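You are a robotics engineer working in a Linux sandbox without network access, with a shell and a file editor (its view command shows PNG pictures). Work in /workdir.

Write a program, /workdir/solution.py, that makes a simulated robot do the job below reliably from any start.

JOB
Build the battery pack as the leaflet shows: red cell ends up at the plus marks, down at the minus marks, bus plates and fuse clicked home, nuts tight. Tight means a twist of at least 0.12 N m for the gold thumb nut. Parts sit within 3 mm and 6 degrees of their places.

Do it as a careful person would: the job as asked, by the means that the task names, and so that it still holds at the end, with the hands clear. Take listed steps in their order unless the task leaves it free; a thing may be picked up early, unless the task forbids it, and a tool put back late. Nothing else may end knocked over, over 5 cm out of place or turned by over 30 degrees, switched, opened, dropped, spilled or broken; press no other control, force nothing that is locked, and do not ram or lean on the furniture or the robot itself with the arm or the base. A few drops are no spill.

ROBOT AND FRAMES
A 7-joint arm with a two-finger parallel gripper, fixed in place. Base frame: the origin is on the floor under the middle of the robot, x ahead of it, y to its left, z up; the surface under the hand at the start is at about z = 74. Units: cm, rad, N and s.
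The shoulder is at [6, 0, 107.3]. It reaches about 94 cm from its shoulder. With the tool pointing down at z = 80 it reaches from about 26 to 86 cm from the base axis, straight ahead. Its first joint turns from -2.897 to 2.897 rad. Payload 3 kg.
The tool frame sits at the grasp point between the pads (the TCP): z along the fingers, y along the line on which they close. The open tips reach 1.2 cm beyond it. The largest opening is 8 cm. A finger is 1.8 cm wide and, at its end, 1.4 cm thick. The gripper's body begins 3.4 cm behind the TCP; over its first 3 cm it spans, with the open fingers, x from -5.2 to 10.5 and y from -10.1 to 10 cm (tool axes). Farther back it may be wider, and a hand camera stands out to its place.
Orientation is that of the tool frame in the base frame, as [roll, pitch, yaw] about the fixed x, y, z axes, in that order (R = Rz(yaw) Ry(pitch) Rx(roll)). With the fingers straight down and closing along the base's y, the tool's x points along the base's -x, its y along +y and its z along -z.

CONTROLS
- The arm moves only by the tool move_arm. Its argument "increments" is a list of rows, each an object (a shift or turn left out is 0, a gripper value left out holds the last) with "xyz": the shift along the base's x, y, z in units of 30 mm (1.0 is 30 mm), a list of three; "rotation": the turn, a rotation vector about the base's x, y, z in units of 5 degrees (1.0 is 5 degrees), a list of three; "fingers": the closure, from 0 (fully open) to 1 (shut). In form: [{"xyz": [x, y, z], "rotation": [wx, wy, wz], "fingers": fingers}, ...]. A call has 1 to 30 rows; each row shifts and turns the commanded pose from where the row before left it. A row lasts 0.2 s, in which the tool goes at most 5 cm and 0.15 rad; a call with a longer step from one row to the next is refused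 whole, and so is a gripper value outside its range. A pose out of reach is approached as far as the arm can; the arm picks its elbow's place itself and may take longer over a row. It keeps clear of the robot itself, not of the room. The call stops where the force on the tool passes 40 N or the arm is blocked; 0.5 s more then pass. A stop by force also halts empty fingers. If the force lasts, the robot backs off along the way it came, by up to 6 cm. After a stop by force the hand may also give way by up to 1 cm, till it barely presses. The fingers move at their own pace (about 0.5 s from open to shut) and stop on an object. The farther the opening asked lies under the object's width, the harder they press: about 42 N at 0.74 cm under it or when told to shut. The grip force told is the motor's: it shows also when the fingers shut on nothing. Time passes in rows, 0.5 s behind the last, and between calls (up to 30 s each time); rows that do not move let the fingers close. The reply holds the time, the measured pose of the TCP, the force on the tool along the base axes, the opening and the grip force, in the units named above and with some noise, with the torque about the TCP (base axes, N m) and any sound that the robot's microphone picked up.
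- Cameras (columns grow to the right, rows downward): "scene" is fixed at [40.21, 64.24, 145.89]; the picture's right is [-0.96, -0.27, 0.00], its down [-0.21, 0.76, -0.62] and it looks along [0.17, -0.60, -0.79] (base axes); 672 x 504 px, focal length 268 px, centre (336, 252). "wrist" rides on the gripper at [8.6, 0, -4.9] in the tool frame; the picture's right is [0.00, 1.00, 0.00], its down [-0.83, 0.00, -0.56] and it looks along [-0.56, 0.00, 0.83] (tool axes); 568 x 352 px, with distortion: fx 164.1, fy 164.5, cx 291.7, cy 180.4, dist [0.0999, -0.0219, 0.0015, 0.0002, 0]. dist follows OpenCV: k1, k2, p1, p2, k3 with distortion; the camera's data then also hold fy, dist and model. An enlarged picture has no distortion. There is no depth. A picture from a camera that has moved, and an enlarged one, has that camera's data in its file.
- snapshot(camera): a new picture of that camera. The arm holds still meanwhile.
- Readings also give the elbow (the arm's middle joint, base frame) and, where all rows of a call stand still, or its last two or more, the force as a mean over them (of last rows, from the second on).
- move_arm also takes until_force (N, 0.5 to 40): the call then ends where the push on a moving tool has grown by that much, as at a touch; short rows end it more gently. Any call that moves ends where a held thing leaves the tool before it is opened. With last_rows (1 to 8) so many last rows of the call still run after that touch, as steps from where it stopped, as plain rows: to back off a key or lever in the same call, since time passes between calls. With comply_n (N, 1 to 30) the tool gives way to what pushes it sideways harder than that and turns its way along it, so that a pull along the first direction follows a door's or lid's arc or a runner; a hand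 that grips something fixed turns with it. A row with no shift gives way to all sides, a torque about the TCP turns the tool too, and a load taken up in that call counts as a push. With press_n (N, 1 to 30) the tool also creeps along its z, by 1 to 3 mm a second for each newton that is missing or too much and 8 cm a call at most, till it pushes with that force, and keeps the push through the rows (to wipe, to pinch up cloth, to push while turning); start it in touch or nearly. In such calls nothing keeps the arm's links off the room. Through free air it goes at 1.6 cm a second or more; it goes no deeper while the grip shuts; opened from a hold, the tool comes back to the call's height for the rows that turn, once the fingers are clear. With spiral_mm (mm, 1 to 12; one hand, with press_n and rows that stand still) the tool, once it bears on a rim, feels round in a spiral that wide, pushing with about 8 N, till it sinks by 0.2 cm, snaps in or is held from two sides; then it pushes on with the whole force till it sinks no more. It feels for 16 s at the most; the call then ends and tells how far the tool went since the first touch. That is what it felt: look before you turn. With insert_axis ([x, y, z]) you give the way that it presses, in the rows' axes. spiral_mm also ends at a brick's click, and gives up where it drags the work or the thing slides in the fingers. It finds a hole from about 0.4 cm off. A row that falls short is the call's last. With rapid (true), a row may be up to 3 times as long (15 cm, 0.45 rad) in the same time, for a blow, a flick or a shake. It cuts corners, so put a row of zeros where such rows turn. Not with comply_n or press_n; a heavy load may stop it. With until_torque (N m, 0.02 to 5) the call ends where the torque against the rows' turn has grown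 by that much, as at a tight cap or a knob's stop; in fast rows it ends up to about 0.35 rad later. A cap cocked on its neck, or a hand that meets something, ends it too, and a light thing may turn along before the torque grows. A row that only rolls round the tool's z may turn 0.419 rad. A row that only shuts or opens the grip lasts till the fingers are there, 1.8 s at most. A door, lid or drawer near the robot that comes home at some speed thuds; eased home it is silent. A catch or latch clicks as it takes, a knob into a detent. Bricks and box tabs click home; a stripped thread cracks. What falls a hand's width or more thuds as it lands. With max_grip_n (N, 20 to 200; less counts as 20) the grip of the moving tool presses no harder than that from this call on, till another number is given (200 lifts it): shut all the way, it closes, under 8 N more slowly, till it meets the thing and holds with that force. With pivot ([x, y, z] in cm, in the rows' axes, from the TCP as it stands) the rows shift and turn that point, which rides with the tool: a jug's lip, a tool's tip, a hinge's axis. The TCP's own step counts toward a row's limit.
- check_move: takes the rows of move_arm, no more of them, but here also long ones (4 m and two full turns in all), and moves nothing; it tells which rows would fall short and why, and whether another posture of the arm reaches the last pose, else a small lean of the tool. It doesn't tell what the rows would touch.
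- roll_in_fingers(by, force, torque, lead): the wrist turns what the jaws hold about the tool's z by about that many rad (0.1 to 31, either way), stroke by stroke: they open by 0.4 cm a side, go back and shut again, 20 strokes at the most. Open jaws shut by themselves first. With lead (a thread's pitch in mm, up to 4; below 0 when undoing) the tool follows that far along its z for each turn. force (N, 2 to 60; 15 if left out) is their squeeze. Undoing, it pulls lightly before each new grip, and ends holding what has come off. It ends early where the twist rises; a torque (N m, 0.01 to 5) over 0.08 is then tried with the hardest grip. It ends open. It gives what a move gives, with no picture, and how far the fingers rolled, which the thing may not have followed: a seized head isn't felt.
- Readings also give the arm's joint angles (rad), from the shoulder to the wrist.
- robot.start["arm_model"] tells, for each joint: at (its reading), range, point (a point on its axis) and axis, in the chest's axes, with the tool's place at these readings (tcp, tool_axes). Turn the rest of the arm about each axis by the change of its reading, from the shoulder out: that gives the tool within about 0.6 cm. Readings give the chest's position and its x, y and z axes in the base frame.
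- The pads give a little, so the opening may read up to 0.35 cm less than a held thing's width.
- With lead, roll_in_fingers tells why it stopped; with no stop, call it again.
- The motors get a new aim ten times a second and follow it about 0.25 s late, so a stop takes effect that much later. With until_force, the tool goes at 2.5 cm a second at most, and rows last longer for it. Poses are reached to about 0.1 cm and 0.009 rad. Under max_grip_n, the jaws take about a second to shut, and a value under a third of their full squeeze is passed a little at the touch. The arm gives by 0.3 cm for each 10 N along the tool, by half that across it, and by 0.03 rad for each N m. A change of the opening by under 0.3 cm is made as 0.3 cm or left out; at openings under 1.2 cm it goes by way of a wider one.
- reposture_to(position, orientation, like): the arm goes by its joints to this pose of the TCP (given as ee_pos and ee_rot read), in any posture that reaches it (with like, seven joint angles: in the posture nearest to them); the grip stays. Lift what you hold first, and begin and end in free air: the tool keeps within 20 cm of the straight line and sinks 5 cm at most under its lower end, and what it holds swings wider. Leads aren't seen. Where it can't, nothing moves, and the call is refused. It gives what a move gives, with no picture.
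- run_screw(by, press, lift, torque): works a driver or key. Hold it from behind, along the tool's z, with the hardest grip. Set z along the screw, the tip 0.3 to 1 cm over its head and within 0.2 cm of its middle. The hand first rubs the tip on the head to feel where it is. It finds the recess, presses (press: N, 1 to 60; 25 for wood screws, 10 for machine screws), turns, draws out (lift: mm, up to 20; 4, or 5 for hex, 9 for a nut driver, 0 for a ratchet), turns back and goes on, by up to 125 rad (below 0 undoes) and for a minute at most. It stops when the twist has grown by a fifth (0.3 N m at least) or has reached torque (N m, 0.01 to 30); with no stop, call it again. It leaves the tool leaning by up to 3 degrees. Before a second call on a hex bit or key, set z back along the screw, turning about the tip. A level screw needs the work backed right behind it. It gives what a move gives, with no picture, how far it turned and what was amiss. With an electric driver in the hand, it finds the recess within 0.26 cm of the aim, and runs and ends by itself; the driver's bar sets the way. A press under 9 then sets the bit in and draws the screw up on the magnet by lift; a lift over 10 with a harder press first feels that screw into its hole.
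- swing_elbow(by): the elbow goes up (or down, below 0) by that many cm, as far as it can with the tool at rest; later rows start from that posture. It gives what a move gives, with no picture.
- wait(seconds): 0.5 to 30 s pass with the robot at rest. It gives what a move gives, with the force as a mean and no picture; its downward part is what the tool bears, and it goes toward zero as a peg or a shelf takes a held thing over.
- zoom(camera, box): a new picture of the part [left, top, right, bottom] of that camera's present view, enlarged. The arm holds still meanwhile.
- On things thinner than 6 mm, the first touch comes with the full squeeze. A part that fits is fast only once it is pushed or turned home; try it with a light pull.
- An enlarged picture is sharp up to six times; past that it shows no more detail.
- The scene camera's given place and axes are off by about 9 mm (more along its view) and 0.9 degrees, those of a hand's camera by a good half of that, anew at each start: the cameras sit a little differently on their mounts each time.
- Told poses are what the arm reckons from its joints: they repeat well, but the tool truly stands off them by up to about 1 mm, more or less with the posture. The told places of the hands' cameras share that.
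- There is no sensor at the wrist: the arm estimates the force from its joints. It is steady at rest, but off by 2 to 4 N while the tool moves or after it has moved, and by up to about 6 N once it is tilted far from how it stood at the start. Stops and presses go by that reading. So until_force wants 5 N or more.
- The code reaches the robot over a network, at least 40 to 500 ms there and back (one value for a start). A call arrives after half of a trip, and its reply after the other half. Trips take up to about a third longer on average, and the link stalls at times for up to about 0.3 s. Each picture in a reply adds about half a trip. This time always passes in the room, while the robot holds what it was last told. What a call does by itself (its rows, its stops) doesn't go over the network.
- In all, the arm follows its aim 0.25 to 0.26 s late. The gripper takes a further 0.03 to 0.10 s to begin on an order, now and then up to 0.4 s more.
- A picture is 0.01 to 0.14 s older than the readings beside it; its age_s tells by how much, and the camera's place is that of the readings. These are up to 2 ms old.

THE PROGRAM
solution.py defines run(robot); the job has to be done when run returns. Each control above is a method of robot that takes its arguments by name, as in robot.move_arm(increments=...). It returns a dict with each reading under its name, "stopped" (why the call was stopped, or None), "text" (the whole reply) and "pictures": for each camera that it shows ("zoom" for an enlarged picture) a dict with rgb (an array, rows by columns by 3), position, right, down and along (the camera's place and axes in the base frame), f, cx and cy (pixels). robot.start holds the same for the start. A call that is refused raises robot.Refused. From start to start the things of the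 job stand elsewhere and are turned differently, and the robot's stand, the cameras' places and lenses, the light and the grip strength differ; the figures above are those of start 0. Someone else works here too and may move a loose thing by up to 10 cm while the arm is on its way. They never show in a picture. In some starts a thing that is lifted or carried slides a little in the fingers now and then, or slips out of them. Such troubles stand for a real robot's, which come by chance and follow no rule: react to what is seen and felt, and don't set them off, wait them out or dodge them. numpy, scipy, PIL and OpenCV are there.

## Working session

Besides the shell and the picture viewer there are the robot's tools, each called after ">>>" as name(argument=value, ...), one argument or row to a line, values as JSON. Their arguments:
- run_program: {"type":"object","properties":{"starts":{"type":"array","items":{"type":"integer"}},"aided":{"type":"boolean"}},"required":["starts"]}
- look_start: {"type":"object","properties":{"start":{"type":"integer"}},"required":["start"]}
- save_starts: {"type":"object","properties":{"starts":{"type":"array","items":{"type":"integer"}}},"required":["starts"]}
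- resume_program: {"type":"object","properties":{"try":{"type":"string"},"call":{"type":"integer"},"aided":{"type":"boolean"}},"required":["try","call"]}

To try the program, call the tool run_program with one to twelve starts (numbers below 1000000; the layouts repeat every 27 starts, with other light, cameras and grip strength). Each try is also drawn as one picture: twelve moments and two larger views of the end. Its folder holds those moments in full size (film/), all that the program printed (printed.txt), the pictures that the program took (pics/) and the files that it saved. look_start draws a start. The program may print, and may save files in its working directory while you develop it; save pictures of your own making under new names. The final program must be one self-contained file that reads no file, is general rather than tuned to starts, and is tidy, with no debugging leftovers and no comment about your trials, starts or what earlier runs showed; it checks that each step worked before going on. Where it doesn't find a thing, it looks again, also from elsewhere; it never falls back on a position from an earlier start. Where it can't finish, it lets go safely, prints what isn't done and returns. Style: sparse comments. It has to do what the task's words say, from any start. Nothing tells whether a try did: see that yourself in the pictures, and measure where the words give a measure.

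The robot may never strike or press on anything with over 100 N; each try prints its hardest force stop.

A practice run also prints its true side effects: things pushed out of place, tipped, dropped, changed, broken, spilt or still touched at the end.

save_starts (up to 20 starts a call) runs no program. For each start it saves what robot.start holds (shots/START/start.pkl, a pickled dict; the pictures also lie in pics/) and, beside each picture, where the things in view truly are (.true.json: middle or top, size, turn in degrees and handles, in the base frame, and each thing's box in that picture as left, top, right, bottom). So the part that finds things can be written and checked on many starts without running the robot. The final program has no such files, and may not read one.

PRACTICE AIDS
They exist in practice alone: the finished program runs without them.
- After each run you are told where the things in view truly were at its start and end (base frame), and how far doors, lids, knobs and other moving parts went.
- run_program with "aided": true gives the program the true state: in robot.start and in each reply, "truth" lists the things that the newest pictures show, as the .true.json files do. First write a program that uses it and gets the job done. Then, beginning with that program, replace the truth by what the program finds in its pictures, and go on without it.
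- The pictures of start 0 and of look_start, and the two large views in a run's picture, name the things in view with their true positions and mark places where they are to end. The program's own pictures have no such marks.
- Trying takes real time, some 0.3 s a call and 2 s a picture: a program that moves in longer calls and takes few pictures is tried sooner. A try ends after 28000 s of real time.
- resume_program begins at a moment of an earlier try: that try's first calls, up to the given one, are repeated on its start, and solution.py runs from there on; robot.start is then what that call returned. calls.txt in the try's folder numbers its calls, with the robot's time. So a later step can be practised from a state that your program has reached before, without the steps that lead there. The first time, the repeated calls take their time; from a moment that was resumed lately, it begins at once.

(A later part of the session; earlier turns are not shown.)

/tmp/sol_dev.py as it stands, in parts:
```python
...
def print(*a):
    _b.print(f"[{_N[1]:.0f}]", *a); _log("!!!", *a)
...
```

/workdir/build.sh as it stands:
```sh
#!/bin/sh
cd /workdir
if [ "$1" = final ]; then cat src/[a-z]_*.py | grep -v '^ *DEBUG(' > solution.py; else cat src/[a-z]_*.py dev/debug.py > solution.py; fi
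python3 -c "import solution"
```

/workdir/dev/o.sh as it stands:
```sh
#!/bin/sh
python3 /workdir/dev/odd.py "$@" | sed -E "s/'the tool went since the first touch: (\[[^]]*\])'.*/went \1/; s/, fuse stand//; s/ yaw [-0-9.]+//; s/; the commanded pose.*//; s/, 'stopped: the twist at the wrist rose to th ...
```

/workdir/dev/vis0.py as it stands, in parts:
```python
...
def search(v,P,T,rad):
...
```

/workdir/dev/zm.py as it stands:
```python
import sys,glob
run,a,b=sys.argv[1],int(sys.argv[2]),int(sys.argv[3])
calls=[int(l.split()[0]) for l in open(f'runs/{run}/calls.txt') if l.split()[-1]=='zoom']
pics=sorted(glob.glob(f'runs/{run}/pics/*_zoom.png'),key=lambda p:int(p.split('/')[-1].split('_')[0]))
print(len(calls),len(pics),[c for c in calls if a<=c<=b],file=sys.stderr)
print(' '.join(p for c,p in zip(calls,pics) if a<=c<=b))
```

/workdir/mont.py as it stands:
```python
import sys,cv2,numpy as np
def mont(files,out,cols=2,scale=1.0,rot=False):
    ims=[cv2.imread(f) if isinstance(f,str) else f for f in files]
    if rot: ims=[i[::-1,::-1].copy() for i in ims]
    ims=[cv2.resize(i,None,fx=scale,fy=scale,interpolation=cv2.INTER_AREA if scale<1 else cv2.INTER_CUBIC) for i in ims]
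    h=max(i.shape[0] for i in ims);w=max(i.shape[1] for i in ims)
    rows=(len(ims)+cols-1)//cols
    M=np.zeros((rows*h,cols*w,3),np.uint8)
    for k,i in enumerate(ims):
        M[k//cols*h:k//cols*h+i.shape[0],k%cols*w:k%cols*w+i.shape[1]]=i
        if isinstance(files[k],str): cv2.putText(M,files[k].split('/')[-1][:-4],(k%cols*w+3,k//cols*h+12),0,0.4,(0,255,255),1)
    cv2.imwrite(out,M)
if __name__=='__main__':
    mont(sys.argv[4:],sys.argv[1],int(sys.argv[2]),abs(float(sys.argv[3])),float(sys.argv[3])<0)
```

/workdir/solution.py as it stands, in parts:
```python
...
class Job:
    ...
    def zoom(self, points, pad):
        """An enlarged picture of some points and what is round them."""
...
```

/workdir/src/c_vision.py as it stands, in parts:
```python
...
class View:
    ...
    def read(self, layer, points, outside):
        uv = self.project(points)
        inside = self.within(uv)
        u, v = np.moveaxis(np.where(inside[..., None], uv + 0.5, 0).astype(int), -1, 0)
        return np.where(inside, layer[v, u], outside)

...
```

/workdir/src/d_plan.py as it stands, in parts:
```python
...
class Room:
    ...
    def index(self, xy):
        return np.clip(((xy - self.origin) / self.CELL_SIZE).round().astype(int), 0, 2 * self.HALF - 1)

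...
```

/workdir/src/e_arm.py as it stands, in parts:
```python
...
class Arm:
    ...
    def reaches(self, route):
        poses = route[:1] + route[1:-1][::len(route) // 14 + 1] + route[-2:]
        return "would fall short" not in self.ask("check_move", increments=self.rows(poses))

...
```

View /tmp/m1.png

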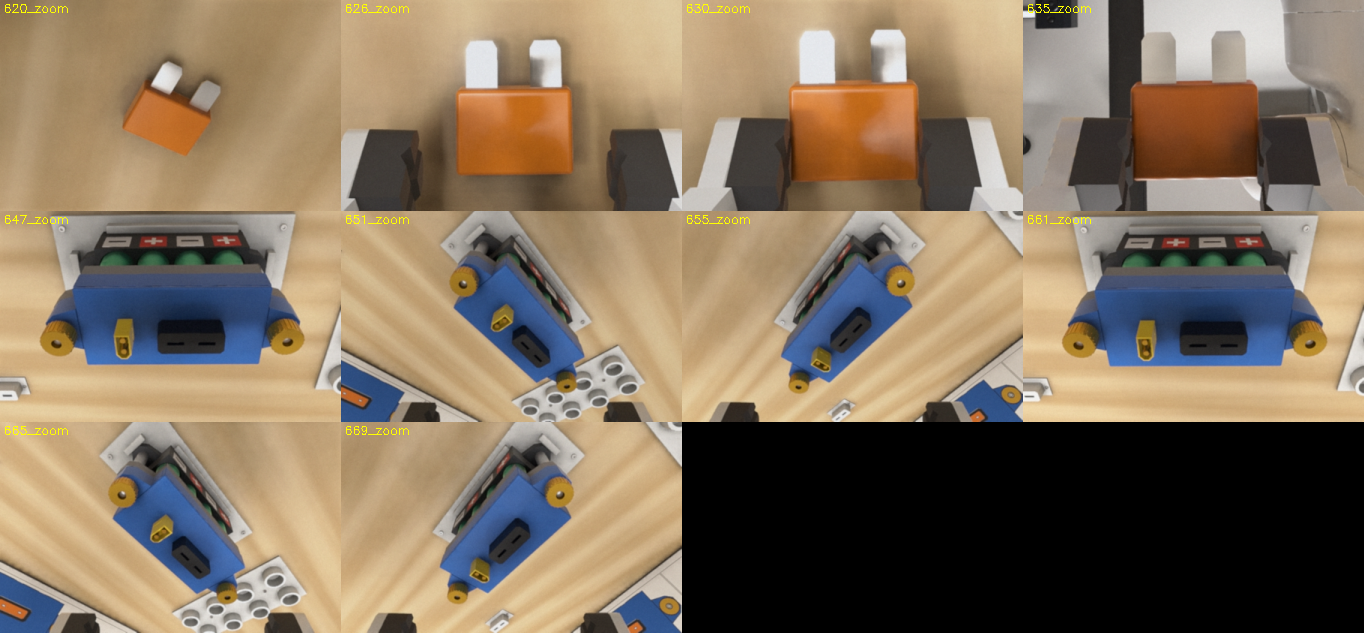

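```bash
cd /workdir && ./build.sh && cat dev/debug.py | head -150; python3 mont.py /tmp/m1.png 5 0.48 $(python3 dev/zm.py 040_start201 655 718)
```

```text
_N = [0, 0.0, 999]; _STOP = [99]; _EACH = []
import builtins as _b
def _log(*a):
    with open("log.txt", "a") as f: _b.print(*a, file=f)
def print(*a):
    _b.print(f"[{_N[1]:.0f}]", *a); _log("!!!", *a)
def _draw(view, things, others=()):
    im = np.ascontiguousarray(((view.image / 16) ** 2 - 4).clip(0, 255).astype(np.uint8)[:, :, ::-1])
    for t in things:
        if not t.shape.edges: continue
        E = view.edge_samples(t, list(others) + [o for o in things if o is not t and o.shape.edges])
        _, _, off, found = view.match(t.T, E, 3)
        for p, ok in zip(view.project(place(t.T, E[:, :3])), found & (abs(off) < 1.6)):
            cv2.circle(im, tuple(np.int32(p * 16)), 14, (255, 255, 0) if ok else (255, 0, 255), -1, cv2.LINE_AA, 4)
    return im[::-1, ::-1]
def _save(tag, im):
    _N[0] += 1; name = f"d{_N[0]:03d}_{tag}.jpg"; cv2.imwrite(name, im, [cv2.IMWRITE_JPEG_QUALITY, 88]); return name[:4]
def _r(x, n=2): return np.round(np.asarray(x, float), n).tolist()
def _p(T): return f"{_r(T[:3, 3])} yaw {np.degrees(heading(T[:2, 0] if abs(T[2, 2]) > .7 else T[:2, 2])):.1f} tilt {np.degrees(tilt(T)):.1f}"
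def _t(T): p = to_polar(T); return f"{_r(T[:3, 3], 1)} turn {np.degrees(p[3]):.0f} lean {np.degrees(np.arcsin(T[2, 0])):.0f}"
def DEBUG(tag, *a):
    if tag in ("move_arm", "roll_in_fingers", "reposture_to"):
        st, args = a; _N[1] = st["t"]; _N[2] = min(_N[2], st["elbow"][2])
        if tag == "reposture_to": _log("   [ reposture", st["joint angles"], "lowest elbow", _N[2])
        skip = ('t', 'ee_pos', 'ee_rot', 'force', 'mean force', 'torque', 'gripper_width', 'grasp_force', 'joint angles', 'elbow', 'chest position', 'chest axes', 'stops so far', "joints allow a turn about the tool's z of")
        extra = [l[:150] for l in st['text'].split('\n') if l.split(':')[0] not in skip]
        extra = ["touch" if "changed by as much as was asked" in e else e for e in extra]
        if extra: _log(f"   [{st['t']:.0f}] z {st['ee_pos'][2]} w {st['gripper_width']} F {st['force']}", extra)
        return
    if tag == "slot":
        import pickle
        job, slot = a; k = job.slots.index(slot)
        if k >= _STOP[0]: raise StopIteration
        if slot.done: return
        for n in _EACH: _cfg[n] = 1
        pk = lambda t: (t.shape.name, t.T, [s.corners for s in t.shape.solids] if not t.shape.edges else None)
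        pickle.dump(dict(k=k, mount=job.mount, wood=job.wood, lens=job.lens, holder=job.holder.T, fixtures=[pk(t) for t in job.fixtures],
                         loose=[pk(t) for t in job.loose], spots=job.spots, stale=job.stale), open(f"state{k}.pkl", "wb"))
        out = k, slot.name, _r(job.arm.state["joint angles"], 1), "t", job.arm.state["t"]
    elif tag == "survey":
        job, views = a; things = job.things()
        ims = [_draw(v, things) for v in views]; ims += [ims[0] * 0] * (-len(ims) % 4)
        name = _save(tag, np.vstack([np.hstack(ims[k:k + 4]) for k in range(0, len(ims), 4)]))
        out = name, "holder", _p(job.holder.T), "mount", _r(job.mount[:3, 3]), [t.shape.name for t in job.fixtures], [f"{t.shape.name}{_r(t.middle, 1)}t{np.degrees(tilt(t.T)):.0f}" for t in job.loose]
    elif tag in ("relook", "near"):
        view, fitted, support, merit, thing, others = a
        out = _save(tag, _draw(view, [fitted], others)), fitted.shape.name, _p(fitted.T), "d", _r(fitted.middle - thing.middle), f"sup {support:.2f} col {merit:.2f}"
    elif tag == "held":
        view, fitted, support, T, grasp, others = a; new = inv(T) @ fitted.T; m = fitted.shape.middle
        out = _save(tag, _draw(view, [fitted], others)), "d", _r(place(new, m) - place(grasp.held, m)), _r(np.degrees(rotvec(new @ inv(grasp.held))), 1), f"sup {support:.2f}"
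    elif tag == "pack":
        view, fitted, support, old, others = a; d = inv(old.T) @ fitted.T
        out = "d", _r(d[:3, 3]), _r(np.degrees(rotvec(d)[2])), f"sup {support:.2f}"
    elif tag == "part":
        view, found, support, off, others, agree = a
        out = _save(tag, _draw(view, [found], others)), _r(off), f"sup {support:.2f} tilt {np.degrees(tilt(found.T)):.1f}", agree
    elif tag == "plan":
        thing, (cost, grasp, T, goal) = a
        out = f"cost {grasp.cost:.1f}/{cost:.1f} w {grasp.width} open {grasp.opening:.1f}", _t(grasp.T), "->", _t(T)
    else:
        out = [_r(x) if isinstance(x, (float, np.ndarray)) else x for x in a]
    _log(f"[{_N[1]:.0f}]", tag, *out)

import os as _os
if _os.path.exists("/workdir/dev/resume.txt"):
    def run(robot):
        import pickle
        d = pickle.load(open(open("/workdir/dev/resume.txt").read().strip(), "rb"))
        robot.start.setdefault("pictures", {})["wrist"] = d["lens"]
        job = Job(robot)
        names = {s.name: s for s in (JIG, TRAY, STAND, *STOCK)}
        up = lambda n, T, c: Thing(names[n] if c is None else Shape(n, [Solid(x) for x in c], [], []), T)
        job.mount, job.wood, job.holder, job.spots, job.stale = d["mount"], d["wood"], Thing(HOLDER, d["holder"]), d["spots"], d["stale"]
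        job.fixtures, job.loose = [up(*t) for t in d["fixtures"]], [up(*t) for t in d["loose"]]
        for s in job.slots[:d["k"]]: s.done = True
        if _os.path.exists("/workdir/dev/drop.txt"): _STOP[0] = eval(open("/workdir/dev/drop.txt").read()).get("stop", 99)
        with suppress(StopIteration): job.assemble()
        print([s.name for s in job.slots[:_STOP[0]] if not s.done])

if _os.path.exists("/workdir/dev/drop.txt"):
    _cfg = eval(open("/workdir/dev/drop.txt").read())
    _rng = np.random.default_rng(_cfg.pop("seed"))
    _EACH += _cfg.get("each", [])
    _travel = Job.travel
    def _dropping(self, goal, room=None):
        if self.held and _cfg.get(self.held[0].name, 0) > 0 and apart(self.arm.T, goal) > 4:
            _cfg[self.held[0].name] -= 1
            arm = self.arm
            route = self.route(arm.T, goal, room or self.room(), self.held)
            rows = [row for leg in (route[:2], route[1:-1]) for row in arm.rows(arm.paced(leg, 3.0, True))]
            k = min(int(_rng.uniform(0.25, 1.0) * len(rows)), len(rows) - 1)
            rows[k]["fingers"] = float(max(1 - (arm.opening + 1.0) / 8, 0))
            rows = rows[:k + 3]
            for i in range(0, len(rows), 30):
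                arm.state = arm.robot.move_arm(increments=rows[i:i + 30])
            arm.state = arm.robot.move_arm(increments=[{"fingers": 1.0}])
            _log("DROP", self.held[0].name, _r(place(inv(self.holder.T), arm.T[:3, 3]), 1))
            raise Setback("the part left the fingers")
        return _travel(self, goal, room)
    Job.travel = _dropping322 322 [660, 666, 670, 673, 687, 708, 712, 716]
```

View /tmp/m1.png

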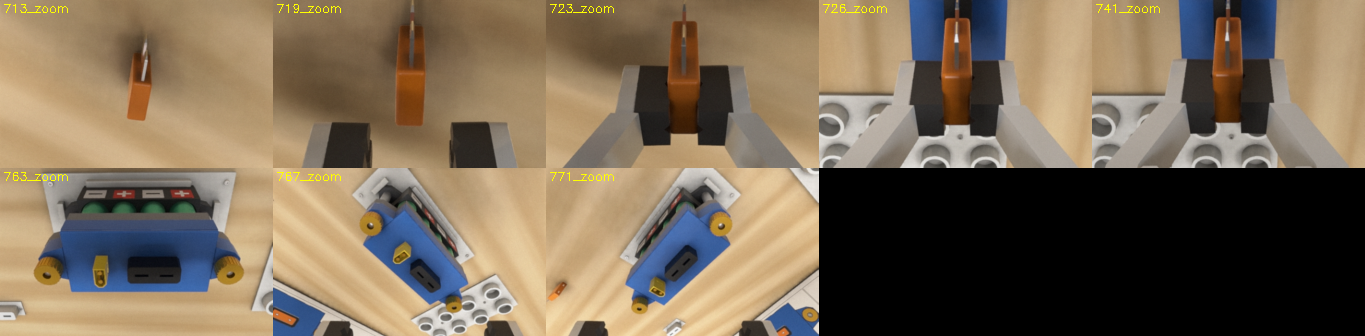

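>>> run_program(
  starts=[201,206,210],
)

```text
start 201: the program ran to its end; ended at 1351 s after 645 calls; force stops 0; side effects: none; picture: runs/041_start201/film.png
truly, at the start (base frame, cm): lithium cell middle [18.0, 74.9, 77.5], turned 73.0 degrees; lithium cell middle [24.5, 65.1, 77.9], turned 135.0 degrees; lithium cell middle [21.1, 68.4, 77.9], turned 135.0 degrees; lithium cell middle [21.1, 61.7, 77.9], turned 135.0 degrees; lithium cell middle [32.5, 77.8, 77.5], turned 175.0 degrees; lithium cell middle [27.9, 68.4, 77.9], turned 135.0 degrees; lithium cell middle [24.5, 71.8, 77.9], turned 135.0 degrees; lithium cell middle [31.3, 71.8, 77.9], turned 135.0 degrees; grey cell spacer middle [47.8, 31.3, 75.0], turned 127.0 degrees; blue pack lid middle [53.4, 44.6, 75.7], turned -47.0 degrees; copper bus plate middle [36.0, 66.9, 74.6], turned -31.0 degrees; copper bus plate middle [44.5, 62.4, 74.6], turned -51.0 degrees; gold thumb nut middle [34.1, 42.9, 74.6], turned -123.0 degrees; gold thumb nut middle [45.9, 44.0, 74.6], turned -40.0 degrees; orange fuse middle [49.5, 56.6, 74.4], turned 33.0 degrees; cell holder middle [34.6, 51.6, 79.4], turned -45.0 degrees
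truly, at the end (base frame, cm): lithium cell middle [34.7, 49.8, 78.4], turned 28.0 degrees; lithium cell middle [31.1, 53.3, 78.4], turned 12.0 degrees; lithium cell middle [36.4, 48.0, 78.4], turned 147.0 degrees; lithium cell middle [32.8, 51.5, 78.4], turned 125.0 degrees; grey cell spacer middle [34.7, 51.5, 81.6], turned 135.0 degrees; blue pack lid middle [34.7, 51.5, 83.5], turned -45.0 degrees; gold thumb nut middle [30.3, 55.9, 84.1], turned -126.0 degrees; gold thumb nut middle [39.0, 47.2, 84.1], turned -96.0 degrees; orange fuse middle [34.0, 52.2, 85.3], turned -45.0 degrees; cell holder middle [34.6, 51.6, 79.4], turned -45.0 degrees; battery pack leaflet middle [53.3, 79.4, 87.3], turned -37.0 degrees
[671] bus plate 1: the bus plate is no longer where it was seen
[1350] The pack is built.

start 206: the program ran to its end; ended at 1269 s after 667 calls; force stops 0; side effects: none; picture: runs/041_start206/film.png
truly, at the start (base frame, cm): lithium cell middle [47.6, 37.6, 77.5], turned 39.0 degrees; lithium cell middle [56.4, 24.8, 77.5], turned -74.0 degrees; lithium cell middle [58.3, 33.5, 77.9], turned 90.0 degrees; lithium cell middle [53.5, 28.7, 77.9], turned 90.0 degrees; lithium cell middle [68.9, 41.1, 77.5], turned 67.0 degrees; lithium cell middle [63.1, 28.7, 77.9], turned 90.0 degrees; lithium cell middle [63.1, 33.5, 77.9], turned 90.0 degrees; lithium cell middle [67.9, 28.7, 77.9], turned 90.0 degrees; grey cell spacer middle [38.0, -5.2, 75.0], turned -9.0 degrees; blue pack lid middle [62.2, -11.7, 75.7], turned -82.0 degrees; copper bus plate middle [67.9, 20.6, 74.6], turned -99.0 degrees; copper bus plate middle [68.5, 10.3, 74.6], turned -69.0 degrees; gold thumb nut middle [62.9, 3.1, 74.6], turned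 113.0 degrees; gold thumb nut middle [63.3, 12.7, 74.6], turned 171.0 degrees; orange fuse middle [73.1, -11.4, 74.4], turned -131.0 degrees
truly, at the end (base frame, cm): lithium cell middle [54.7, 10.7, 78.4], turned 20.0 degrees; lithium cell middle [54.8, 15.7, 78.4], turned 57.0 degrees; lithium cell middle [54.7, 8.2, 78.4], turned 105.0 degrees; lithium cell middle [54.8, 13.2, 78.4], turned 75.0 degrees; grey cell spacer middle [56.0, 11.9, 81.6], turned 89.0 degrees; blue pack lid middle [56.0, 11.9, 83.5], turned -91.0 degrees; gold thumb nut middle [56.1, 18.2, 84.1], turned -47.0 degrees; gold thumb nut middle [55.9, 5.8, 84.1], turned 64.0 degrees; orange fuse middle [56.0, 12.9, 85.3], turned -91.0 degrees; cell holder middle [56.0, 12.0, 79.4], turned -91.0 degrees; battery pack leaflet middle [87.7, 11.8, 87.3], turned -91.0 degrees
[568] bus plate 2: the bus plate is no longer where it was seen
[1269] The pack is built.

start 210: the program ran to its end; ended at 1282 s after 572 calls; force stops 0; side effects: none; picture: runs/041_start210/film.png
truly, at the start (base frame, cm): lithium cell middle [17.7, 65.1, 77.9], turned 135.0 degrees; lithium cell middle [27.2, 61.7, 77.5], turned -112.0 degrees; lithium cell middle [21.1, 68.4, 77.9], turned 135.0 degrees; lithium cell middle [21.1, 61.7, 77.9], turned 135.0 degrees; lithium cell middle [27.9, 75.2, 77.9], turned 135.0 degrees; lithium cell middle [27.9, 68.4, 77.9], turned 135.0 degrees; lithium cell middle [24.5, 71.8, 77.9], turned 135.0 degrees; lithium cell middle [31.3, 71.8, 77.9], turned 135.0 degrees; grey cell spacer middle [20.8, 46.5, 75.0], turned -34.0 degrees; blue pack lid middle [52.9, 37.0, 75.7], turned 125.0 degrees; copper bus plate middle [37.5, 69.7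, 74.6], turned -2.0 degrees; copper bus plate middle [40.4, 59.9, 74.6], turned 54.0 degrees; gold thumb nut middle [49.2, 49.3, 74.6], turned -52.0 degrees; gold thumb nut middle [53.1, 52.7, 74.6], turned -174.0 degrees; orange fuse middle [63.7, 48.1, 74.4], turned -50.0 degrees; cell holder middle [34.6, 51.6, 79.4], turned -45.0 degrees
truly, at the end (base frame, cm): lithium cell middle [34.6, 49.9, 78.4], turned 89.0 degrees; lithium cell middle [31.1, 53.5, 78.4], turned 16.0 degrees; lithium cell middle [36.4, 48.1, 78.4], turned 141.0 degrees; lithium cell middle [32.9, 51.7, 78.4], turned 129.0 degrees; grey cell spacer middle [34.6, 51.6, 81.6], turned -45.0 degrees; blue pack lid middle [34.6, 51.6, 83.5], turned -45.0 degrees; gold thumb nut middle [30.3, 56.1, 84.1], turned -42.0 degrees; gold thumb nut middle [39.0, 47.2, 84.1], turned 142.0 degrees; orange fuse middle [33.9, 52.3, 85.3], turned -45.0 degrees; cell holder middle [34.6, 51.7, 79.4], turned -46.0 degrees; battery pack leaflet middle [64.4, 66.9, 87.3], turned -45.0 degrees
[1281] The pack is built.
```

```bash
cd /workdir && cat > dev/probe.py <<'E'
def run(robot):
    print(robot.start["text"][:700])
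    r = robot.zoom(camera="wrist", box=[190, 60, 400, 260])
    for t in r.get("truth", []):
        if any(w in str(t) for w in ("fuse", "lid")): print(t)
    r = robot.zoom(camera="scene", box=[330, 270, 450, 360])
E
cp dev/probe.py solution.py
```

```text
(no output)
```

>>> resume_program(
  try="040_start201",
  call=587,
  aided=true,
)

```text
start 201: the program ran to its end; ended at 1226 s after 2 calls; force stops 0; side effects: lion fuse is still touched; picture: runs/042_start201/film.png
truly, at the start (base frame, cm): lithium cell middle [18.0, 74.9, 77.5], turned 73.0 degrees; lithium cell middle [24.5, 65.1, 77.9], turned 135.0 degrees; lithium cell middle [21.1, 68.4, 77.9], turned 135.0 degrees; lithium cell middle [21.1, 61.7, 77.9], turned 135.0 degrees; lithium cell middle [32.5, 77.8, 77.5], turned 175.0 degrees; lithium cell middle [27.9, 68.4, 77.9], turned 135.0 degrees; lithium cell middle [24.5, 71.8, 77.9], turned 135.0 degrees; lithium cell middle [31.3, 71.8, 77.9], turned 135.0 degrees; grey cell spacer middle [47.8, 31.3, 75.0], turned 127.0 degrees; blue pack lid middle [53.4, 44.6, 75.7], turned -47.0 degrees; copper bus plate middle [36.0, 66.9, 74.6], turned -31.0 degrees; copper bus plate middle [44.5, 62.4, 74.6], turned -51.0 degrees; gold thumb nut middle [34.1, 42.9, 74.6], turned -123.0 degrees; gold thumb nut middle [45.9, 44.0, 74.6], turned -40.0 degrees; orange fuse middle [49.5, 56.6, 74.4], turned 33.0 degrees; cell holder middle [34.6, 51.6, 79.4], turned -45.0 degrees
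truly, at the end (base frame, cm): lithium cell middle [34.7, 49.8, 78.4], turned 43.0 degrees; lithium cell middle [32.8, 55.1, 78.4], turned -149.0 degrees; lithium cell middle [38.2, 49.8, 78.4], turned 180.0 degrees; lithium cell middle [34.6, 53.3, 78.4], turned 166.0 degrees; lithium cell middle [36.4, 51.6, 78.4], turned 100.0 degrees; lithium cell middle [31.1, 53.3, 78.4], turned 105.0 degrees; lithium cell middle [36.5, 48.0, 78.4], turned 147.0 degrees; grey cell spacer middle [34.6, 51.5, 81.6], turned 135.0 degrees; blue pack lid middle [34.6, 51.6, 83.5], turned -45.0 degrees; gold thumb nut middle [30.2, 55.9, 84.1], turned -128.0 degrees; gold thumb nut middle [39.0, 47.2, 84.1], turned -99.0 degrees; orange fuse middle [33.9, 52.2, 86.1], turned -45.0 degrees; cell holder middle [34.6, 51.6, 79.4], turned -45.0 degrees; battery pack leaflet middle [53.3, 79.4, 87.3], turned -37.0 degrees
t: 1225.0
ee_pos: [34.93, 53.22, 87.44]
ee_rot: [3.117, 0.876, 0.768]
force: [0.9, 1.2, 6.5]
torque: [-0.1, -0.11, -0.02]
gripper_width: 2.81
grasp_force: 38.7
joint angles: [0.668, 1.196, 0.707, 0.894, -0.323, 2.044, -2.66]
elbow: [27.59, 23.8, 113.0]
joints allow a turn about the tool's z of: [5.061, -1.047]
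chest position: [0.0, -0.02, 107.31]
chest axes: [[1.0, 0.0, 0.0001], [0.0, 1.0, 0.0001], [-0.0001, -0.0001, 1.0]]
{'name': 'blue pack lid', 'centre': [34.6, 51.6, 83.5], 'size': [14.2, 5.3, 3.4], 'yaw': -45.0, 'tilt': 0, 'foot_top_z': [81.8, 85.1]}
{'name': 'orange fuse', 'centre': [33.9, 52.2, 86.1], 'size': [2.9, 0.9, 3.3], 'yaw': -45.0, 'tilt': 0, 'foot_top_z': [84.4, 87.7]}
```

```bash
cd /workdir && python3 mont.py /tmp/m1.png 2 1.0 runs/042_start201/pics/*_zoom.png; sh dev/o.sh 041 | grep -n -i -A12 "fuse" | head -5; grep -A30 "slot 14" runs/041_start201/log.txt | cut -c1-220
```

```text
2:[91] survey d001 [jig, leaflet, tray] cell:8 lid:1 bus plate:2 fuse:1 spacer:1 nut:2
3:[202] survey d006 [jig, tray, leaflet] cell:8 lid:1 bus plate:2 fuse:1 spacer:1 nut:2
4-[439] near d028 cell [21.04, 61.64, 78.0] tilt 179.0 d [-0.02, 0.03, 0.0] sup 0.62 col 1.00
5-[671] relook d052 bus plate [35.97, 66.74, 74.02] tilt 0.0 d [0.0, 0.0, 0.0] sup 0.00 col 0.00
6-!!! bus plate 1: the bus plate is no longer where it was seen
[1270] slot 14 fuse [0.9, 0.3, 0.1, 2.1, -0.0, 0.8, 0.3] t 1270.3
[1278] relook d079 fuse [49.29, 56.88, 74.46] yaw -57.2 tilt 90.0 d [-0.03, 0.03, 0.0] sup 0.86 col 1.13
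[1278] plan cost 3.3/6.0 w 2.86 open 4.2 [50.2, 55.5, 75.8] turn -109 lean 40 -> [34.9, 53.2, 87.0] turn 163 lean -50
[1286] near d080 fuse [49.3, 56.82, 74.46] yaw -56.4 tilt 90.0 d [0.02, -0.06, 0.0] sup 0.69 col 1.00
[1291] held d081 d [-0.05, -0.05, -0.04] [0.6, -0.0, -0.7] sup 0.72
[1304] held d082 d [0.06, 0.06, 0.05] [-0.3, 0.0, 0.4] sup 0.68
[1310] in 0.6
[1324] pack d [-0.0, 0.01, 0.0] 0.07 sup 0.80
[1324] part d083 [0.01, -0.06, 0.68] sup 0.95 tilt 1.9 True
   [1342] z 88.15 w 0.0 F [0.5, 0.4, 1.0] ['heard: snap', 'touch']
[1342] pressed home -0.02
[1350] pack d [-0.01, 0.02, 0.0] -0.02 sup 0.81
[1350] part d084 [-0.11, -0.18, 0.16] sup 0.84 tilt 2.6 True
!!! The pack is built.
```

View /tmp/m1.png

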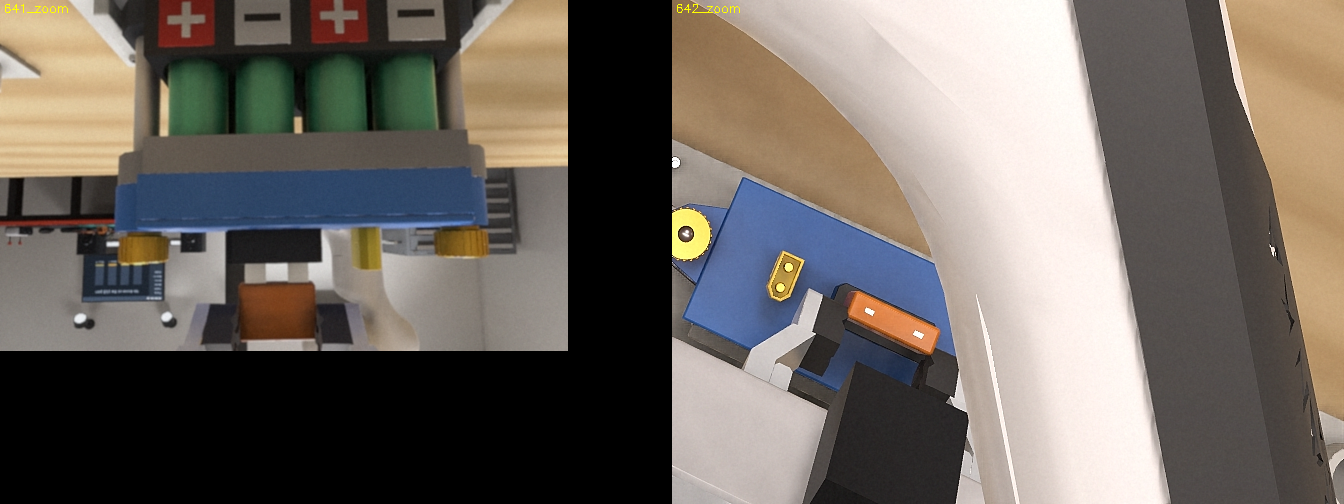

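>>> resume_program(
  try="040_start201",
  call=589,
  aided=true,
)

```text
start 201: the program ran to its end; ended at 1229 s after 2 calls; force stops 0; side effects: none; picture: runs/043_start201/film.png
truly, at the start (base frame, cm): lithium cell middle [18.0, 74.9, 77.5], turned 73.0 degrees; lithium cell middle [24.5, 65.1, 77.9], turned 135.0 degrees; lithium cell middle [21.1, 68.4, 77.9], turned 135.0 degrees; lithium cell middle [21.1, 61.7, 77.9], turned 135.0 degrees; lithium cell middle [32.5, 77.8, 77.5], turned 175.0 degrees; lithium cell middle [27.9, 68.4, 77.9], turned 135.0 degrees; lithium cell middle [24.5, 71.8, 77.9], turned 135.0 degrees; lithium cell middle [31.3, 71.8, 77.9], turned 135.0 degrees; grey cell spacer middle [47.8, 31.3, 75.0], turned 127.0 degrees; blue pack lid middle [53.4, 44.6, 75.7], turned -47.0 degrees; copper bus plate middle [36.0, 66.9, 74.6], turned -31.0 degrees; copper bus plate middle [44.5, 62.4, 74.6], turned -51.0 degrees; gold thumb nut middle [34.1, 42.9, 74.6], turned -123.0 degrees; gold thumb nut middle [45.9, 44.0, 74.6], turned -40.0 degrees; orange fuse middle [49.5, 56.6, 74.4], turned 33.0 degrees; cell holder middle [34.6, 51.6, 79.4], turned -45.0 degrees
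truly, at the end (base frame, cm): lithium cell middle [34.7, 49.8, 78.4], turned 43.0 degrees; lithium cell middle [32.8, 55.1, 78.4], turned -149.0 degrees; lithium cell middle [38.2, 49.8, 78.4], turned 180.0 degrees; lithium cell middle [34.6, 53.3, 78.4], turned 166.0 degrees; lithium cell middle [36.4, 51.6, 78.4], turned 100.0 degrees; lithium cell middle [31.1, 53.3, 78.4], turned 105.0 degrees; lithium cell middle [36.5, 48.0, 78.4], turned 147.0 degrees; grey cell spacer middle [34.6, 51.5, 81.6], turned 135.0 degrees; blue pack lid middle [34.6, 51.6, 83.5], turned -45.0 degrees; gold thumb nut middle [30.2, 55.9, 84.1], turned -128.0 degrees; gold thumb nut middle [39.0, 47.2, 84.1], turned -99.0 degrees; cell holder middle [34.6, 51.6, 79.4], turned -45.0 degrees; battery pack leaflet middle [53.3, 79.4, 87.3], turned -37.0 degrees
t: 1227.5
ee_pos: [34.92, 53.22, 87.45]
ee_rot: [3.117, 0.875, 0.768]
force: [1.1, 1.5, 0.5]
mean force: [1.23, 1.49, 0.57]
torque: [-0.01, -0.19, -0.06]
gripper_width: 3.61
grasp_force: 0.0
joint angles: [0.667, 1.192, 0.709, 0.901, -0.323, 2.04, -2.66]
elbow: [27.59, 23.8, 113.19]
joints allow a turn about the tool's z of: [5.061, -1.047]
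chest position: [0.01, -0.01, 107.31]
chest axes: [[1.0, 0.0, 0.0], [0.0, 1.0, 0.0], [0.0, 0.0, 1.0]]
heard: thud
{'name': 'blue pack lid', 'centre': [34.6, 51.6, 83.5], 'size': [14.2, 5.3, 3.4], 'yaw': -45.0, 'tilt': 0, 'foot_top_z': [81.8, 85.1]}
{'name': 'orange fuse', 'centre': [23.4, 29.2, 75.5], 'size': [2.9, 0.9, 3.3], 'yaw': -171.0, 'tilt': 90, 'foot_top_z': [74.0, 76.9]}
```

```bash
cd /workdir && python3 - <<'E'
import glob,re
for f in sorted(glob.glob('runs/0[2-4]*/log.txt')):
    s=open(f).read()
    if 'slot 14' not in s: continue
    s=s[s.index('slot 14'):]
    out=[]
    for l in s.split('\n'):
        m=re.search(r'\] plan .* w ([\d.]+) .*-> .* turn (-?\d+) lean (-?\d+)',l)
        if m: out.append(f"w{m[1]} L{m[3]}")
        m=re.search(r'\] (in|blocked|pressed home|pressed) (-?[\d.]+)',l)
        if m: out.append(f"{m[1]} {m[2]}")
        m=re.search(r'\] part d\d+ (\[.*\]) sup ([\d.]+) tilt ([\d.]+)',l)
        if m: out.append(f"P{eval(m[1])[2]}/{m[2]}/t{m[3]}")
        if 'thud' in l: out.append('THUD')
        if 'snap' in l: out.append('snap')
        if l.startswith('!!! fuse'): out.append(l[10:34])
    print(f.split('/')[1].replace('_start',' '),' | '.join(out)[:200])
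E
```

```text
020 28 w2.86 L-60 | in 0.79 | P0.38/0.62/t2.6 | snap | pressed home 0.0 | P0.09/1.00/t2.1
020 31 w2.86 L-0 | w2.86 L-43 | in 0.64 | P-0.03/0.65/t1.8 | snap | pressed home -0.02 | P0.19/0.86/t2.7
020 32 w2.86 L-0 | w2.86 L-43 | blocked 1.23 | in 0.51 | P0.62/0.96/t0.8 | snap | pressed home -0.03 | P0.08/1.00/t2.1
020 34 w2.86 L-0 | w2.86 L-50 | blocked 1.21 | in 0.47 | P0.63/1.00/t0.9 | snap | pressed home -0.04 | P0.12/1.00/t3.0
020 36 w3.3 L-0 | w2.86 L-43 | in 0.66 | P0.41/0.60/t2.4 | P0.58/0.97/t0.4 | snap | pressed home 0.0 | P0.11/0.81/t1.4
020 37 w3.3 L-0 | the fuse is no longer wh | THUD | no fuse in sight | w2.86 L-46 | in 0.57 | snap | pressed -0.02 | P0.16/1.00/t2.1
020 38 w3.3 L10 | w2.86 L-60 | blocked 1.26 | in 0.51 | P0.62/0.98/t1.1 | snap | pressed home -0.04 | P0.16/0.97/t1.3
021 37 w3.3 L-0 | w2.86 L-38 | in 0.66 | snap | pressed -0.66 | P0.15/0.98/t1.6
022 39 w2.86 L-50 | in 0.63 | P0.74/0.98/t1.3 | snap | pressed home -0.01 | P0.13/1.00/t2.0
022 54 w2.86 L-10 | w2.86 L-43 | in 0.61 | P0.69/0.96/t2.1 | snap | pressed home -0.01 | P0.11/1.00/t3.3
022 55 w2.86 L-60 | in 0.61 | P0.73/1.00/t1.3 | snap | pressed home -0.05 | P0.05/1.00/t2.9
022 57 w2.86 L-0 | w2.86 L-43 | in 0.65 | P0.81/0.99/t1.2 | snap | pressed home -0.03 | P0.13/0.97/t0.9
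022 64 w2.86 L-38 | in 0.47 | snap | pressed -0.89 | P0.12/1.00/t1.3
022 65 w2.86 L-50 | the fuse is no longer wh | w2.86 L-0 | w2.86 L-43 | in 0.65 | P0.53/0.55/t2.1 | P0.62/0.98/t1.1 | snap | pressed home -0.03 | P0.11/1.00/t0.8
025 54 w2.86 L-0 | the part left the finger | w2.86 L10 | the part left the finger | w2.86 L-60 | blocked 1.25 | in 0.49 | P0.57/1.00/t0.3 | snap | pressed home -0.02 | P0.1/1.00/t2.3
028 18 the fuse is no longer wh | the fuse is no longer wh | no way to take hold of a | the fuse is no longer wh | the fuse is no longer wh | the fuse is no longer wh | the fuse is no longer wh | the fuse is
029 18 w2.86 L-0 | in 0.74 | snap | pressed -0.01 | P0.05/0.92/t1.9
031 21 w2.86 L-0 | w2.86 L-43 | in 0.78 | P0.9/0.94/t0.4 | snap | pressed home 0.0 | P0.15/1.00/t3.0
031 24 w2.86 L10 | w2.86 L-43 | in 0.66 | P0.72/0.94/t0.3 | snap | pressed home -0.03 | P0.09/0.96/t0.5
032 26 no fuse in sight | no fuse in sight | w2.86 L-38 | in 0.57 | snap | pressed -0.55 | P0.44/0.88/t2.3 | pressed home 0.41 | P0.41/0.94/t2.5 | pressed home 0.45 | P0.39/0.87/t2.0 | pressed home 0.44 | P0
032 48 w2.86 L-0 | w2.86 L-43 | in 0.66 | P0.68/0.98/t0.9 | snap | pressed home -0.01 | P0.14/1.00/t0.9
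032 51 w2.86 L-10 | w2.86 L-43 | blocked 1.22 | in 0.5 | P0.61/0.97/t1.4 | snap | pressed home -0.03 | P0.09/1.00/t0.7
032 53 w2.86 L-0 | w2.86 L-38 | in 0.51 | snap | pressed -0.04 | P0.1/0.98/t1.3
034 41 w2.86 L-60 | blocked 0.86 | in 0.7 | P0.44/0.95/t1.0 | snap | pressed home -0.01 | P0.14/0.98/t3.1
034 42 w2.86 L-0 | w2.86 L-38 | in 0.64 | P0.74/0.92/t2.6 | snap | pressed home -0.01 | P0.15/0.84/t4.6
034 43 w2.86 L-38 | in 0.79 | P0.49/0.59/t9.4 | P0.65/0.98/t3.4 | snap | pressed home -0.05 | P0.12/0.80/t0.9
034 44 w2.86 L-60 | in 0.64 | P0.39/0.60/t0.7 | snap | pressed home 0.01 | P0.14/0.96/t1.8
034 46 w2.86 L-0 | w2.86 L-43 | in 0.7 | P0.63/0.95/t0.8 | snap | pressed home -0.03 | P0.12/1.00/t2.9
034 47 w2.86 L-50 | blocked 1.65 | blocked 2.82 | the fuse does not go in | P0.16/0.27/t0.1 | P1.25/0.55/t22.4 | P0.21/0.53/t5.7 | the fuse is no longer wh | no fuse in sight | the fuse is no longer wh | the
034 80 w2.86 L-43 | in 0.7 | P0.79/0.94/t1.3 | snap | pressed home -0.01 | P0.19/1.00/t2.0
039 106 w2.86 L-0 | w2.86 L-38 | in 0.63 | P-0.12/0.57/t1.1 | P0.63/0.98/t0.1 | snap | pressed home -0.02 | P0.09/1.00/t2.5
039 115 w2.86 L-60 | in 0.75 | P0.81/0.84/t2.2 | snap | pressed home -0.0 | P0.13/1.00/t3.0
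039 129 w2.86 L-0 | w2.86 L-43 | blocked 1.25 | in 0.53 | P0.61/0.98/t0.8 | snap | pressed home -0.03 | P0.16/0.96/t1.2
039 132 w2.86 L-10 | w2.86 L-43 | blocked 0.9 | in 0.35 | P0.39/0.98/t0.9 | snap | pressed home -0.04 | P0.05/1.00/t1.6
039 134 w2.86 L-0 | w2.86 L-43 | blocked 1.23 | in 0.48 | P0.53/0.84/t1.3 | snap | pressed home -0.05 | P0.11/0.96/t2.4
039 137 w2.86 L61 | blocked 1.54 | in 0.66 | P0.8/0.97/t3.0 | snap | pressed home -0.02 | P0.21/0.93/t1.6
039 143 w2.86 L-43 | in 0.8 | P0.91/0.91/t0.5 | snap | pressed home 0.04 | P0.32/0.83/t1.5 | pressed home 0.05 | P0.25/0.96/t2.7
039 148 w2.86 L-0 | w2.86 L-38 | blocked 1.22 | in 0.31 | P0.44/0.96/t1.3 | snap | pressed home 0.0 | P0.14/1.00/t0.7
041 201 w2.86 L-50 | in 0.6 | P0.68/0.95/t1.9 | snap | pressed home -0.02 | P0.16/0.84/t2.6
041 206 w2.86 L-60 | in 0.72 | P-0.1/0.49/t0.8 | P0.71/0.97/t1.0 | snap | pressed home -0.02 | P0.09/0.98/t1.0
041 210 w2.86 L-0 | w2.86 L-43 | blocked 1.2 | in 0.46 | P0.61/1.00/t1.4 | snap | pressed home -0.0 | P0.11/1.00/t1.2
```

```bash
cd /workdir && grep -n roll_in runs/040_start210/calls.txt | tail -1; N=$(grep roll_in runs/040_start210/calls.txt | tail -1 | cut -d' ' -f1); sed -n "$N,$((N+75))p" runs/040_start210/calls.txt | awk '{printf "%s:%s:%s ", $1,$2,$4} END {print ""}' | sed 's/move_arm/m/g; s/check_move/c/g'; python3 mont.py /tmp/m1.png 5 0.48 $(python3 dev/zm.py 040_start210 $((N+7)) $((N+75)))
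```

```text
496:496 1107.5 s roll_in_fingers
496:1107.5:roll_in_fingers 497:1108.7:m 498:1110.5:m 499:1112.2:m 500:1112.6:c 501:1116.4:m 502:1116.7:zoom 503:1118.9:c 504:1119.3:c 505:1120.3:m 506:1120.7:c 507:1125.0:m 508:1125.3:zoom 509:1126.7:c 510:1127.0:c 511:1128.3:m 512:1128.6:c 513:1131.8:m 514:1132.2:zoom 515:1134.3:m 516:1136.0:m 517:1138.0:m 518:1138.4:zoom 519:1139.3:c 520:1144.4:m 521:1149.2:m 522:1149.5:zoom 523:1151.2:m 524:1152.6:m 525:1154.4:m 526:1155.5:m 527:1156.7:m 528:1158.8:m 529:1159.1:zoom 530:1160.1:c 531:1160.5:c 532:1161.9:m 533:1162.3:c 534:1166.7:m 535:1171.0:m 536:1171.3:zoom 537:1172.3:c 538:1172.7:c 539:1173.9:m 540:1174.2:c 541:1178.5:m 542:1178.8:zoom 543:1180.7:m 544:1182.0:m 545:1184.0:m 546:1184.3:zoom 547:1185.3:c 548:1189.9:m 549:1194.6:m 550:1194.9:zoom 551:1196.6:m 552:1198.8:m 553:1200.8:m 554:1201.9:m 555:1203.1:m 556:1205.1:m 557:1206.8:m 558:1207.2:c 559:1211.4:m 560:1215.6:m 561:1216.0:zoom 562:1217.4:m 563:1217.7:c 564:1221.2:m 565:1221.5:zoom 566:1223.0:m 567:1223.3:c 568:1228.2:m 569:1228.5:zoom 570:1230.0:m 571:1231.0:m 126 126 [508, 514, 518, 522, 529, 536, 542, 546, 550, 561, 565, 569]
```

View /tmp/m1.png

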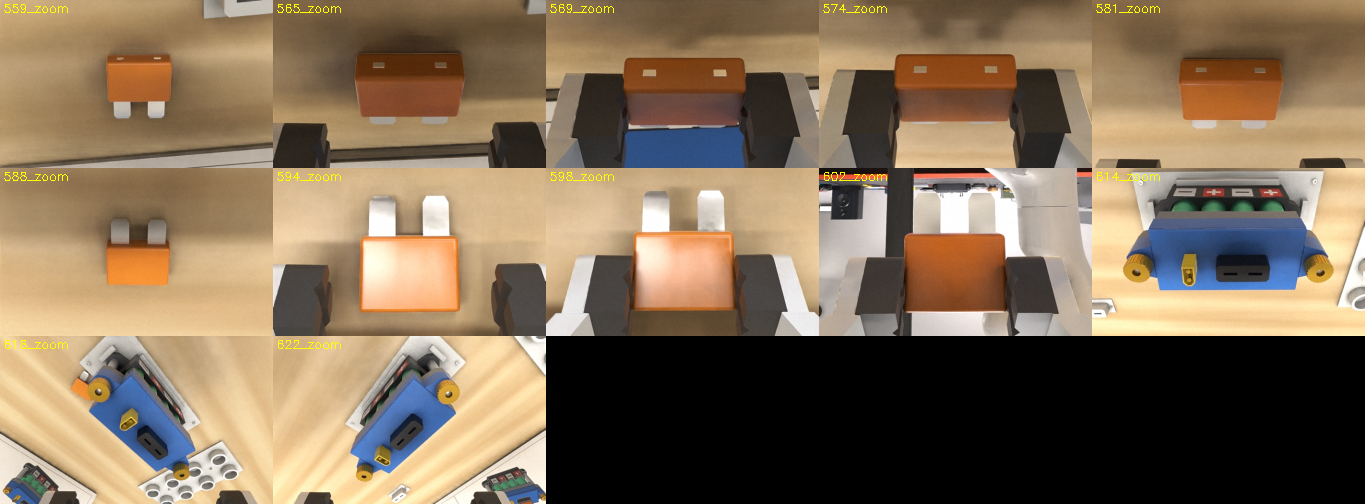

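```bash
cd /workdir && cat > solution.py <<'E'
def show(robot, r, tag):
    z = robot.zoom(camera="wrist", box=[230, 120, 360, 260])
    f = [t for t in z.get("truth", []) if "fuse" in t["name"]]
    heard = [l for l in r["text"].splitlines() if l.startswith(("heard", "stopped"))]
    print(tag, r["ee_pos"], r["force"], r["torque"], r["gripper_width"], heard, [(t["centre"], t["tilt"]) for t in f])
def run(robot):
    show(robot, robot.start, "start")
    for k in range(12):
        r = robot.move_arm(increments=[{"xyz": [0, 0, -0.12 / 3]}, {}, {}])
        show(robot, r, k)
        if "heard" in r["text"]: break
    r = robot.move_arm(increments=[{"fingers": 1 - 3.66 / 8}])
    show(robot, r, "open")
E
```

```text
(no output)
```

>>> resume_program(
  try="040_start201",
  call=587,
  aided=true,
)

```text
start 201: the program ran to its end; ended at 1241 s after 17 calls; force stops 0; side effects: none; picture: runs/044_start201/film.png
truly, at the start (base frame, cm): lithium cell middle [18.0, 74.9, 77.5], turned 73.0 degrees; lithium cell middle [24.5, 65.1, 77.9], turned 135.0 degrees; lithium cell middle [21.1, 68.4, 77.9], turned 135.0 degrees; lithium cell middle [21.1, 61.7, 77.9], turned 135.0 degrees; lithium cell middle [32.5, 77.8, 77.5], turned 175.0 degrees; lithium cell middle [27.9, 68.4, 77.9], turned 135.0 degrees; lithium cell middle [24.5, 71.8, 77.9], turned 135.0 degrees; lithium cell middle [31.3, 71.8, 77.9], turned 135.0 degrees; grey cell spacer middle [47.8, 31.3, 75.0], turned 127.0 degrees; blue pack lid middle [53.4, 44.6, 75.7], turned -47.0 degrees; copper bus plate middle [36.0, 66.9, 74.6], turned -31.0 degrees; copper bus plate middle [44.5, 62.4, 74.6], turned -51.0 degrees; gold thumb nut middle [34.1, 42.9, 74.6], turned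 -123.0 degrees; gold thumb nut middle [45.9, 44.0, 74.6], turned -40.0 degrees; orange fuse middle [49.5, 56.6, 74.4], turned 33.0 degrees; cell holder middle [34.6, 51.6, 79.4], turned -45.0 degrees
truly, at the end (base frame, cm): lithium cell middle [34.7, 49.8, 78.4], turned 43.0 degrees; lithium cell middle [32.9, 55.1, 78.4], turned -149.0 degrees; lithium cell middle [38.2, 49.8, 78.4], turned 180.0 degrees; lithium cell middle [34.6, 53.4, 78.4], turned 166.0 degrees; lithium cell middle [36.5, 51.6, 78.4], turned 100.0 degrees; lithium cell middle [31.1, 53.3, 78.4], turned 105.0 degrees; lithium cell middle [36.5, 48.0, 78.4], turned 147.0 degrees; grey cell spacer middle [34.7, 51.6, 81.6], turned 135.0 degrees; blue pack lid middle [34.6, 51.6, 83.5], turned -45.0 degrees; gold thumb nut middle [30.3, 56.0, 84.1], turned -128.0 degrees; gold thumb nut middle [39.0, 47.2, 84.1], turned -99.0 degrees; orange fuse middle [33.9, 52.3, 85.3], turned -45.0 degrees; cell holder middle [34.7, 51.6, 79.4], turned -45.0 degrees; battery pack leaflet middle [53.3, 79.4, 87.3], turned -37.0 degrees
start [34.93, 53.22, 87.44] [0.9, 1.2, 6.5] [-0.1, -0.11, -0.02] 2.81 [] [([33.9, 52.2, 86.1], 0)]
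0 [34.92, 53.24, 87.3] [1.3, 1.4, 6.5] [-0.09, -0.06, 0.03] 2.81 [] [([33.9, 52.2, 85.9], 0)]
1 [34.89, 53.24, 87.26] [0.9, 1.2, 8.0] [-0.16, -0.05, 0.02] 2.81 [] [([33.9, 52.2, 85.9], 0)]
2 [34.9, 53.25, 87.2] [0.4, 1.0, 9.9] [-0.13, -0.09, 0.07] 2.81 [] [([33.9, 52.2, 85.8], 0)]
3 [34.91, 53.25, 87.15] [-0.1, 0.6, 11.6] [-0.15, -0.05, 0.04] 2.81 [] [([33.9, 52.2, 85.8], 0)]
4 [34.91, 53.26, 87.12] [-0.2, 0.6, 12.6] [-0.15, -0.05, 0.03] 2.81 [] [([33.9, 52.3, 85.7], 0)]
5 [34.92, 53.26, 87.07] [-0.1, 0.5, 14.6] [-0.17, 0.05, 0.03] 2.81 [] [([33.9, 52.3, 85.7], 0)]
6 [34.92, 53.26, 86.71] [0.3, 1.4, 9.3] [-0.21, -0.02, 0.1] 2.81 ['heard: snap'] [([33.9, 52.3, 85.3], 0)]
open [34.92, 53.26, 86.72] [1.4, 2.4, 0.5] [-0.08, -0.14, 0.04] 3.72 [] [([33.9, 52.3, 85.3], 0)]
```

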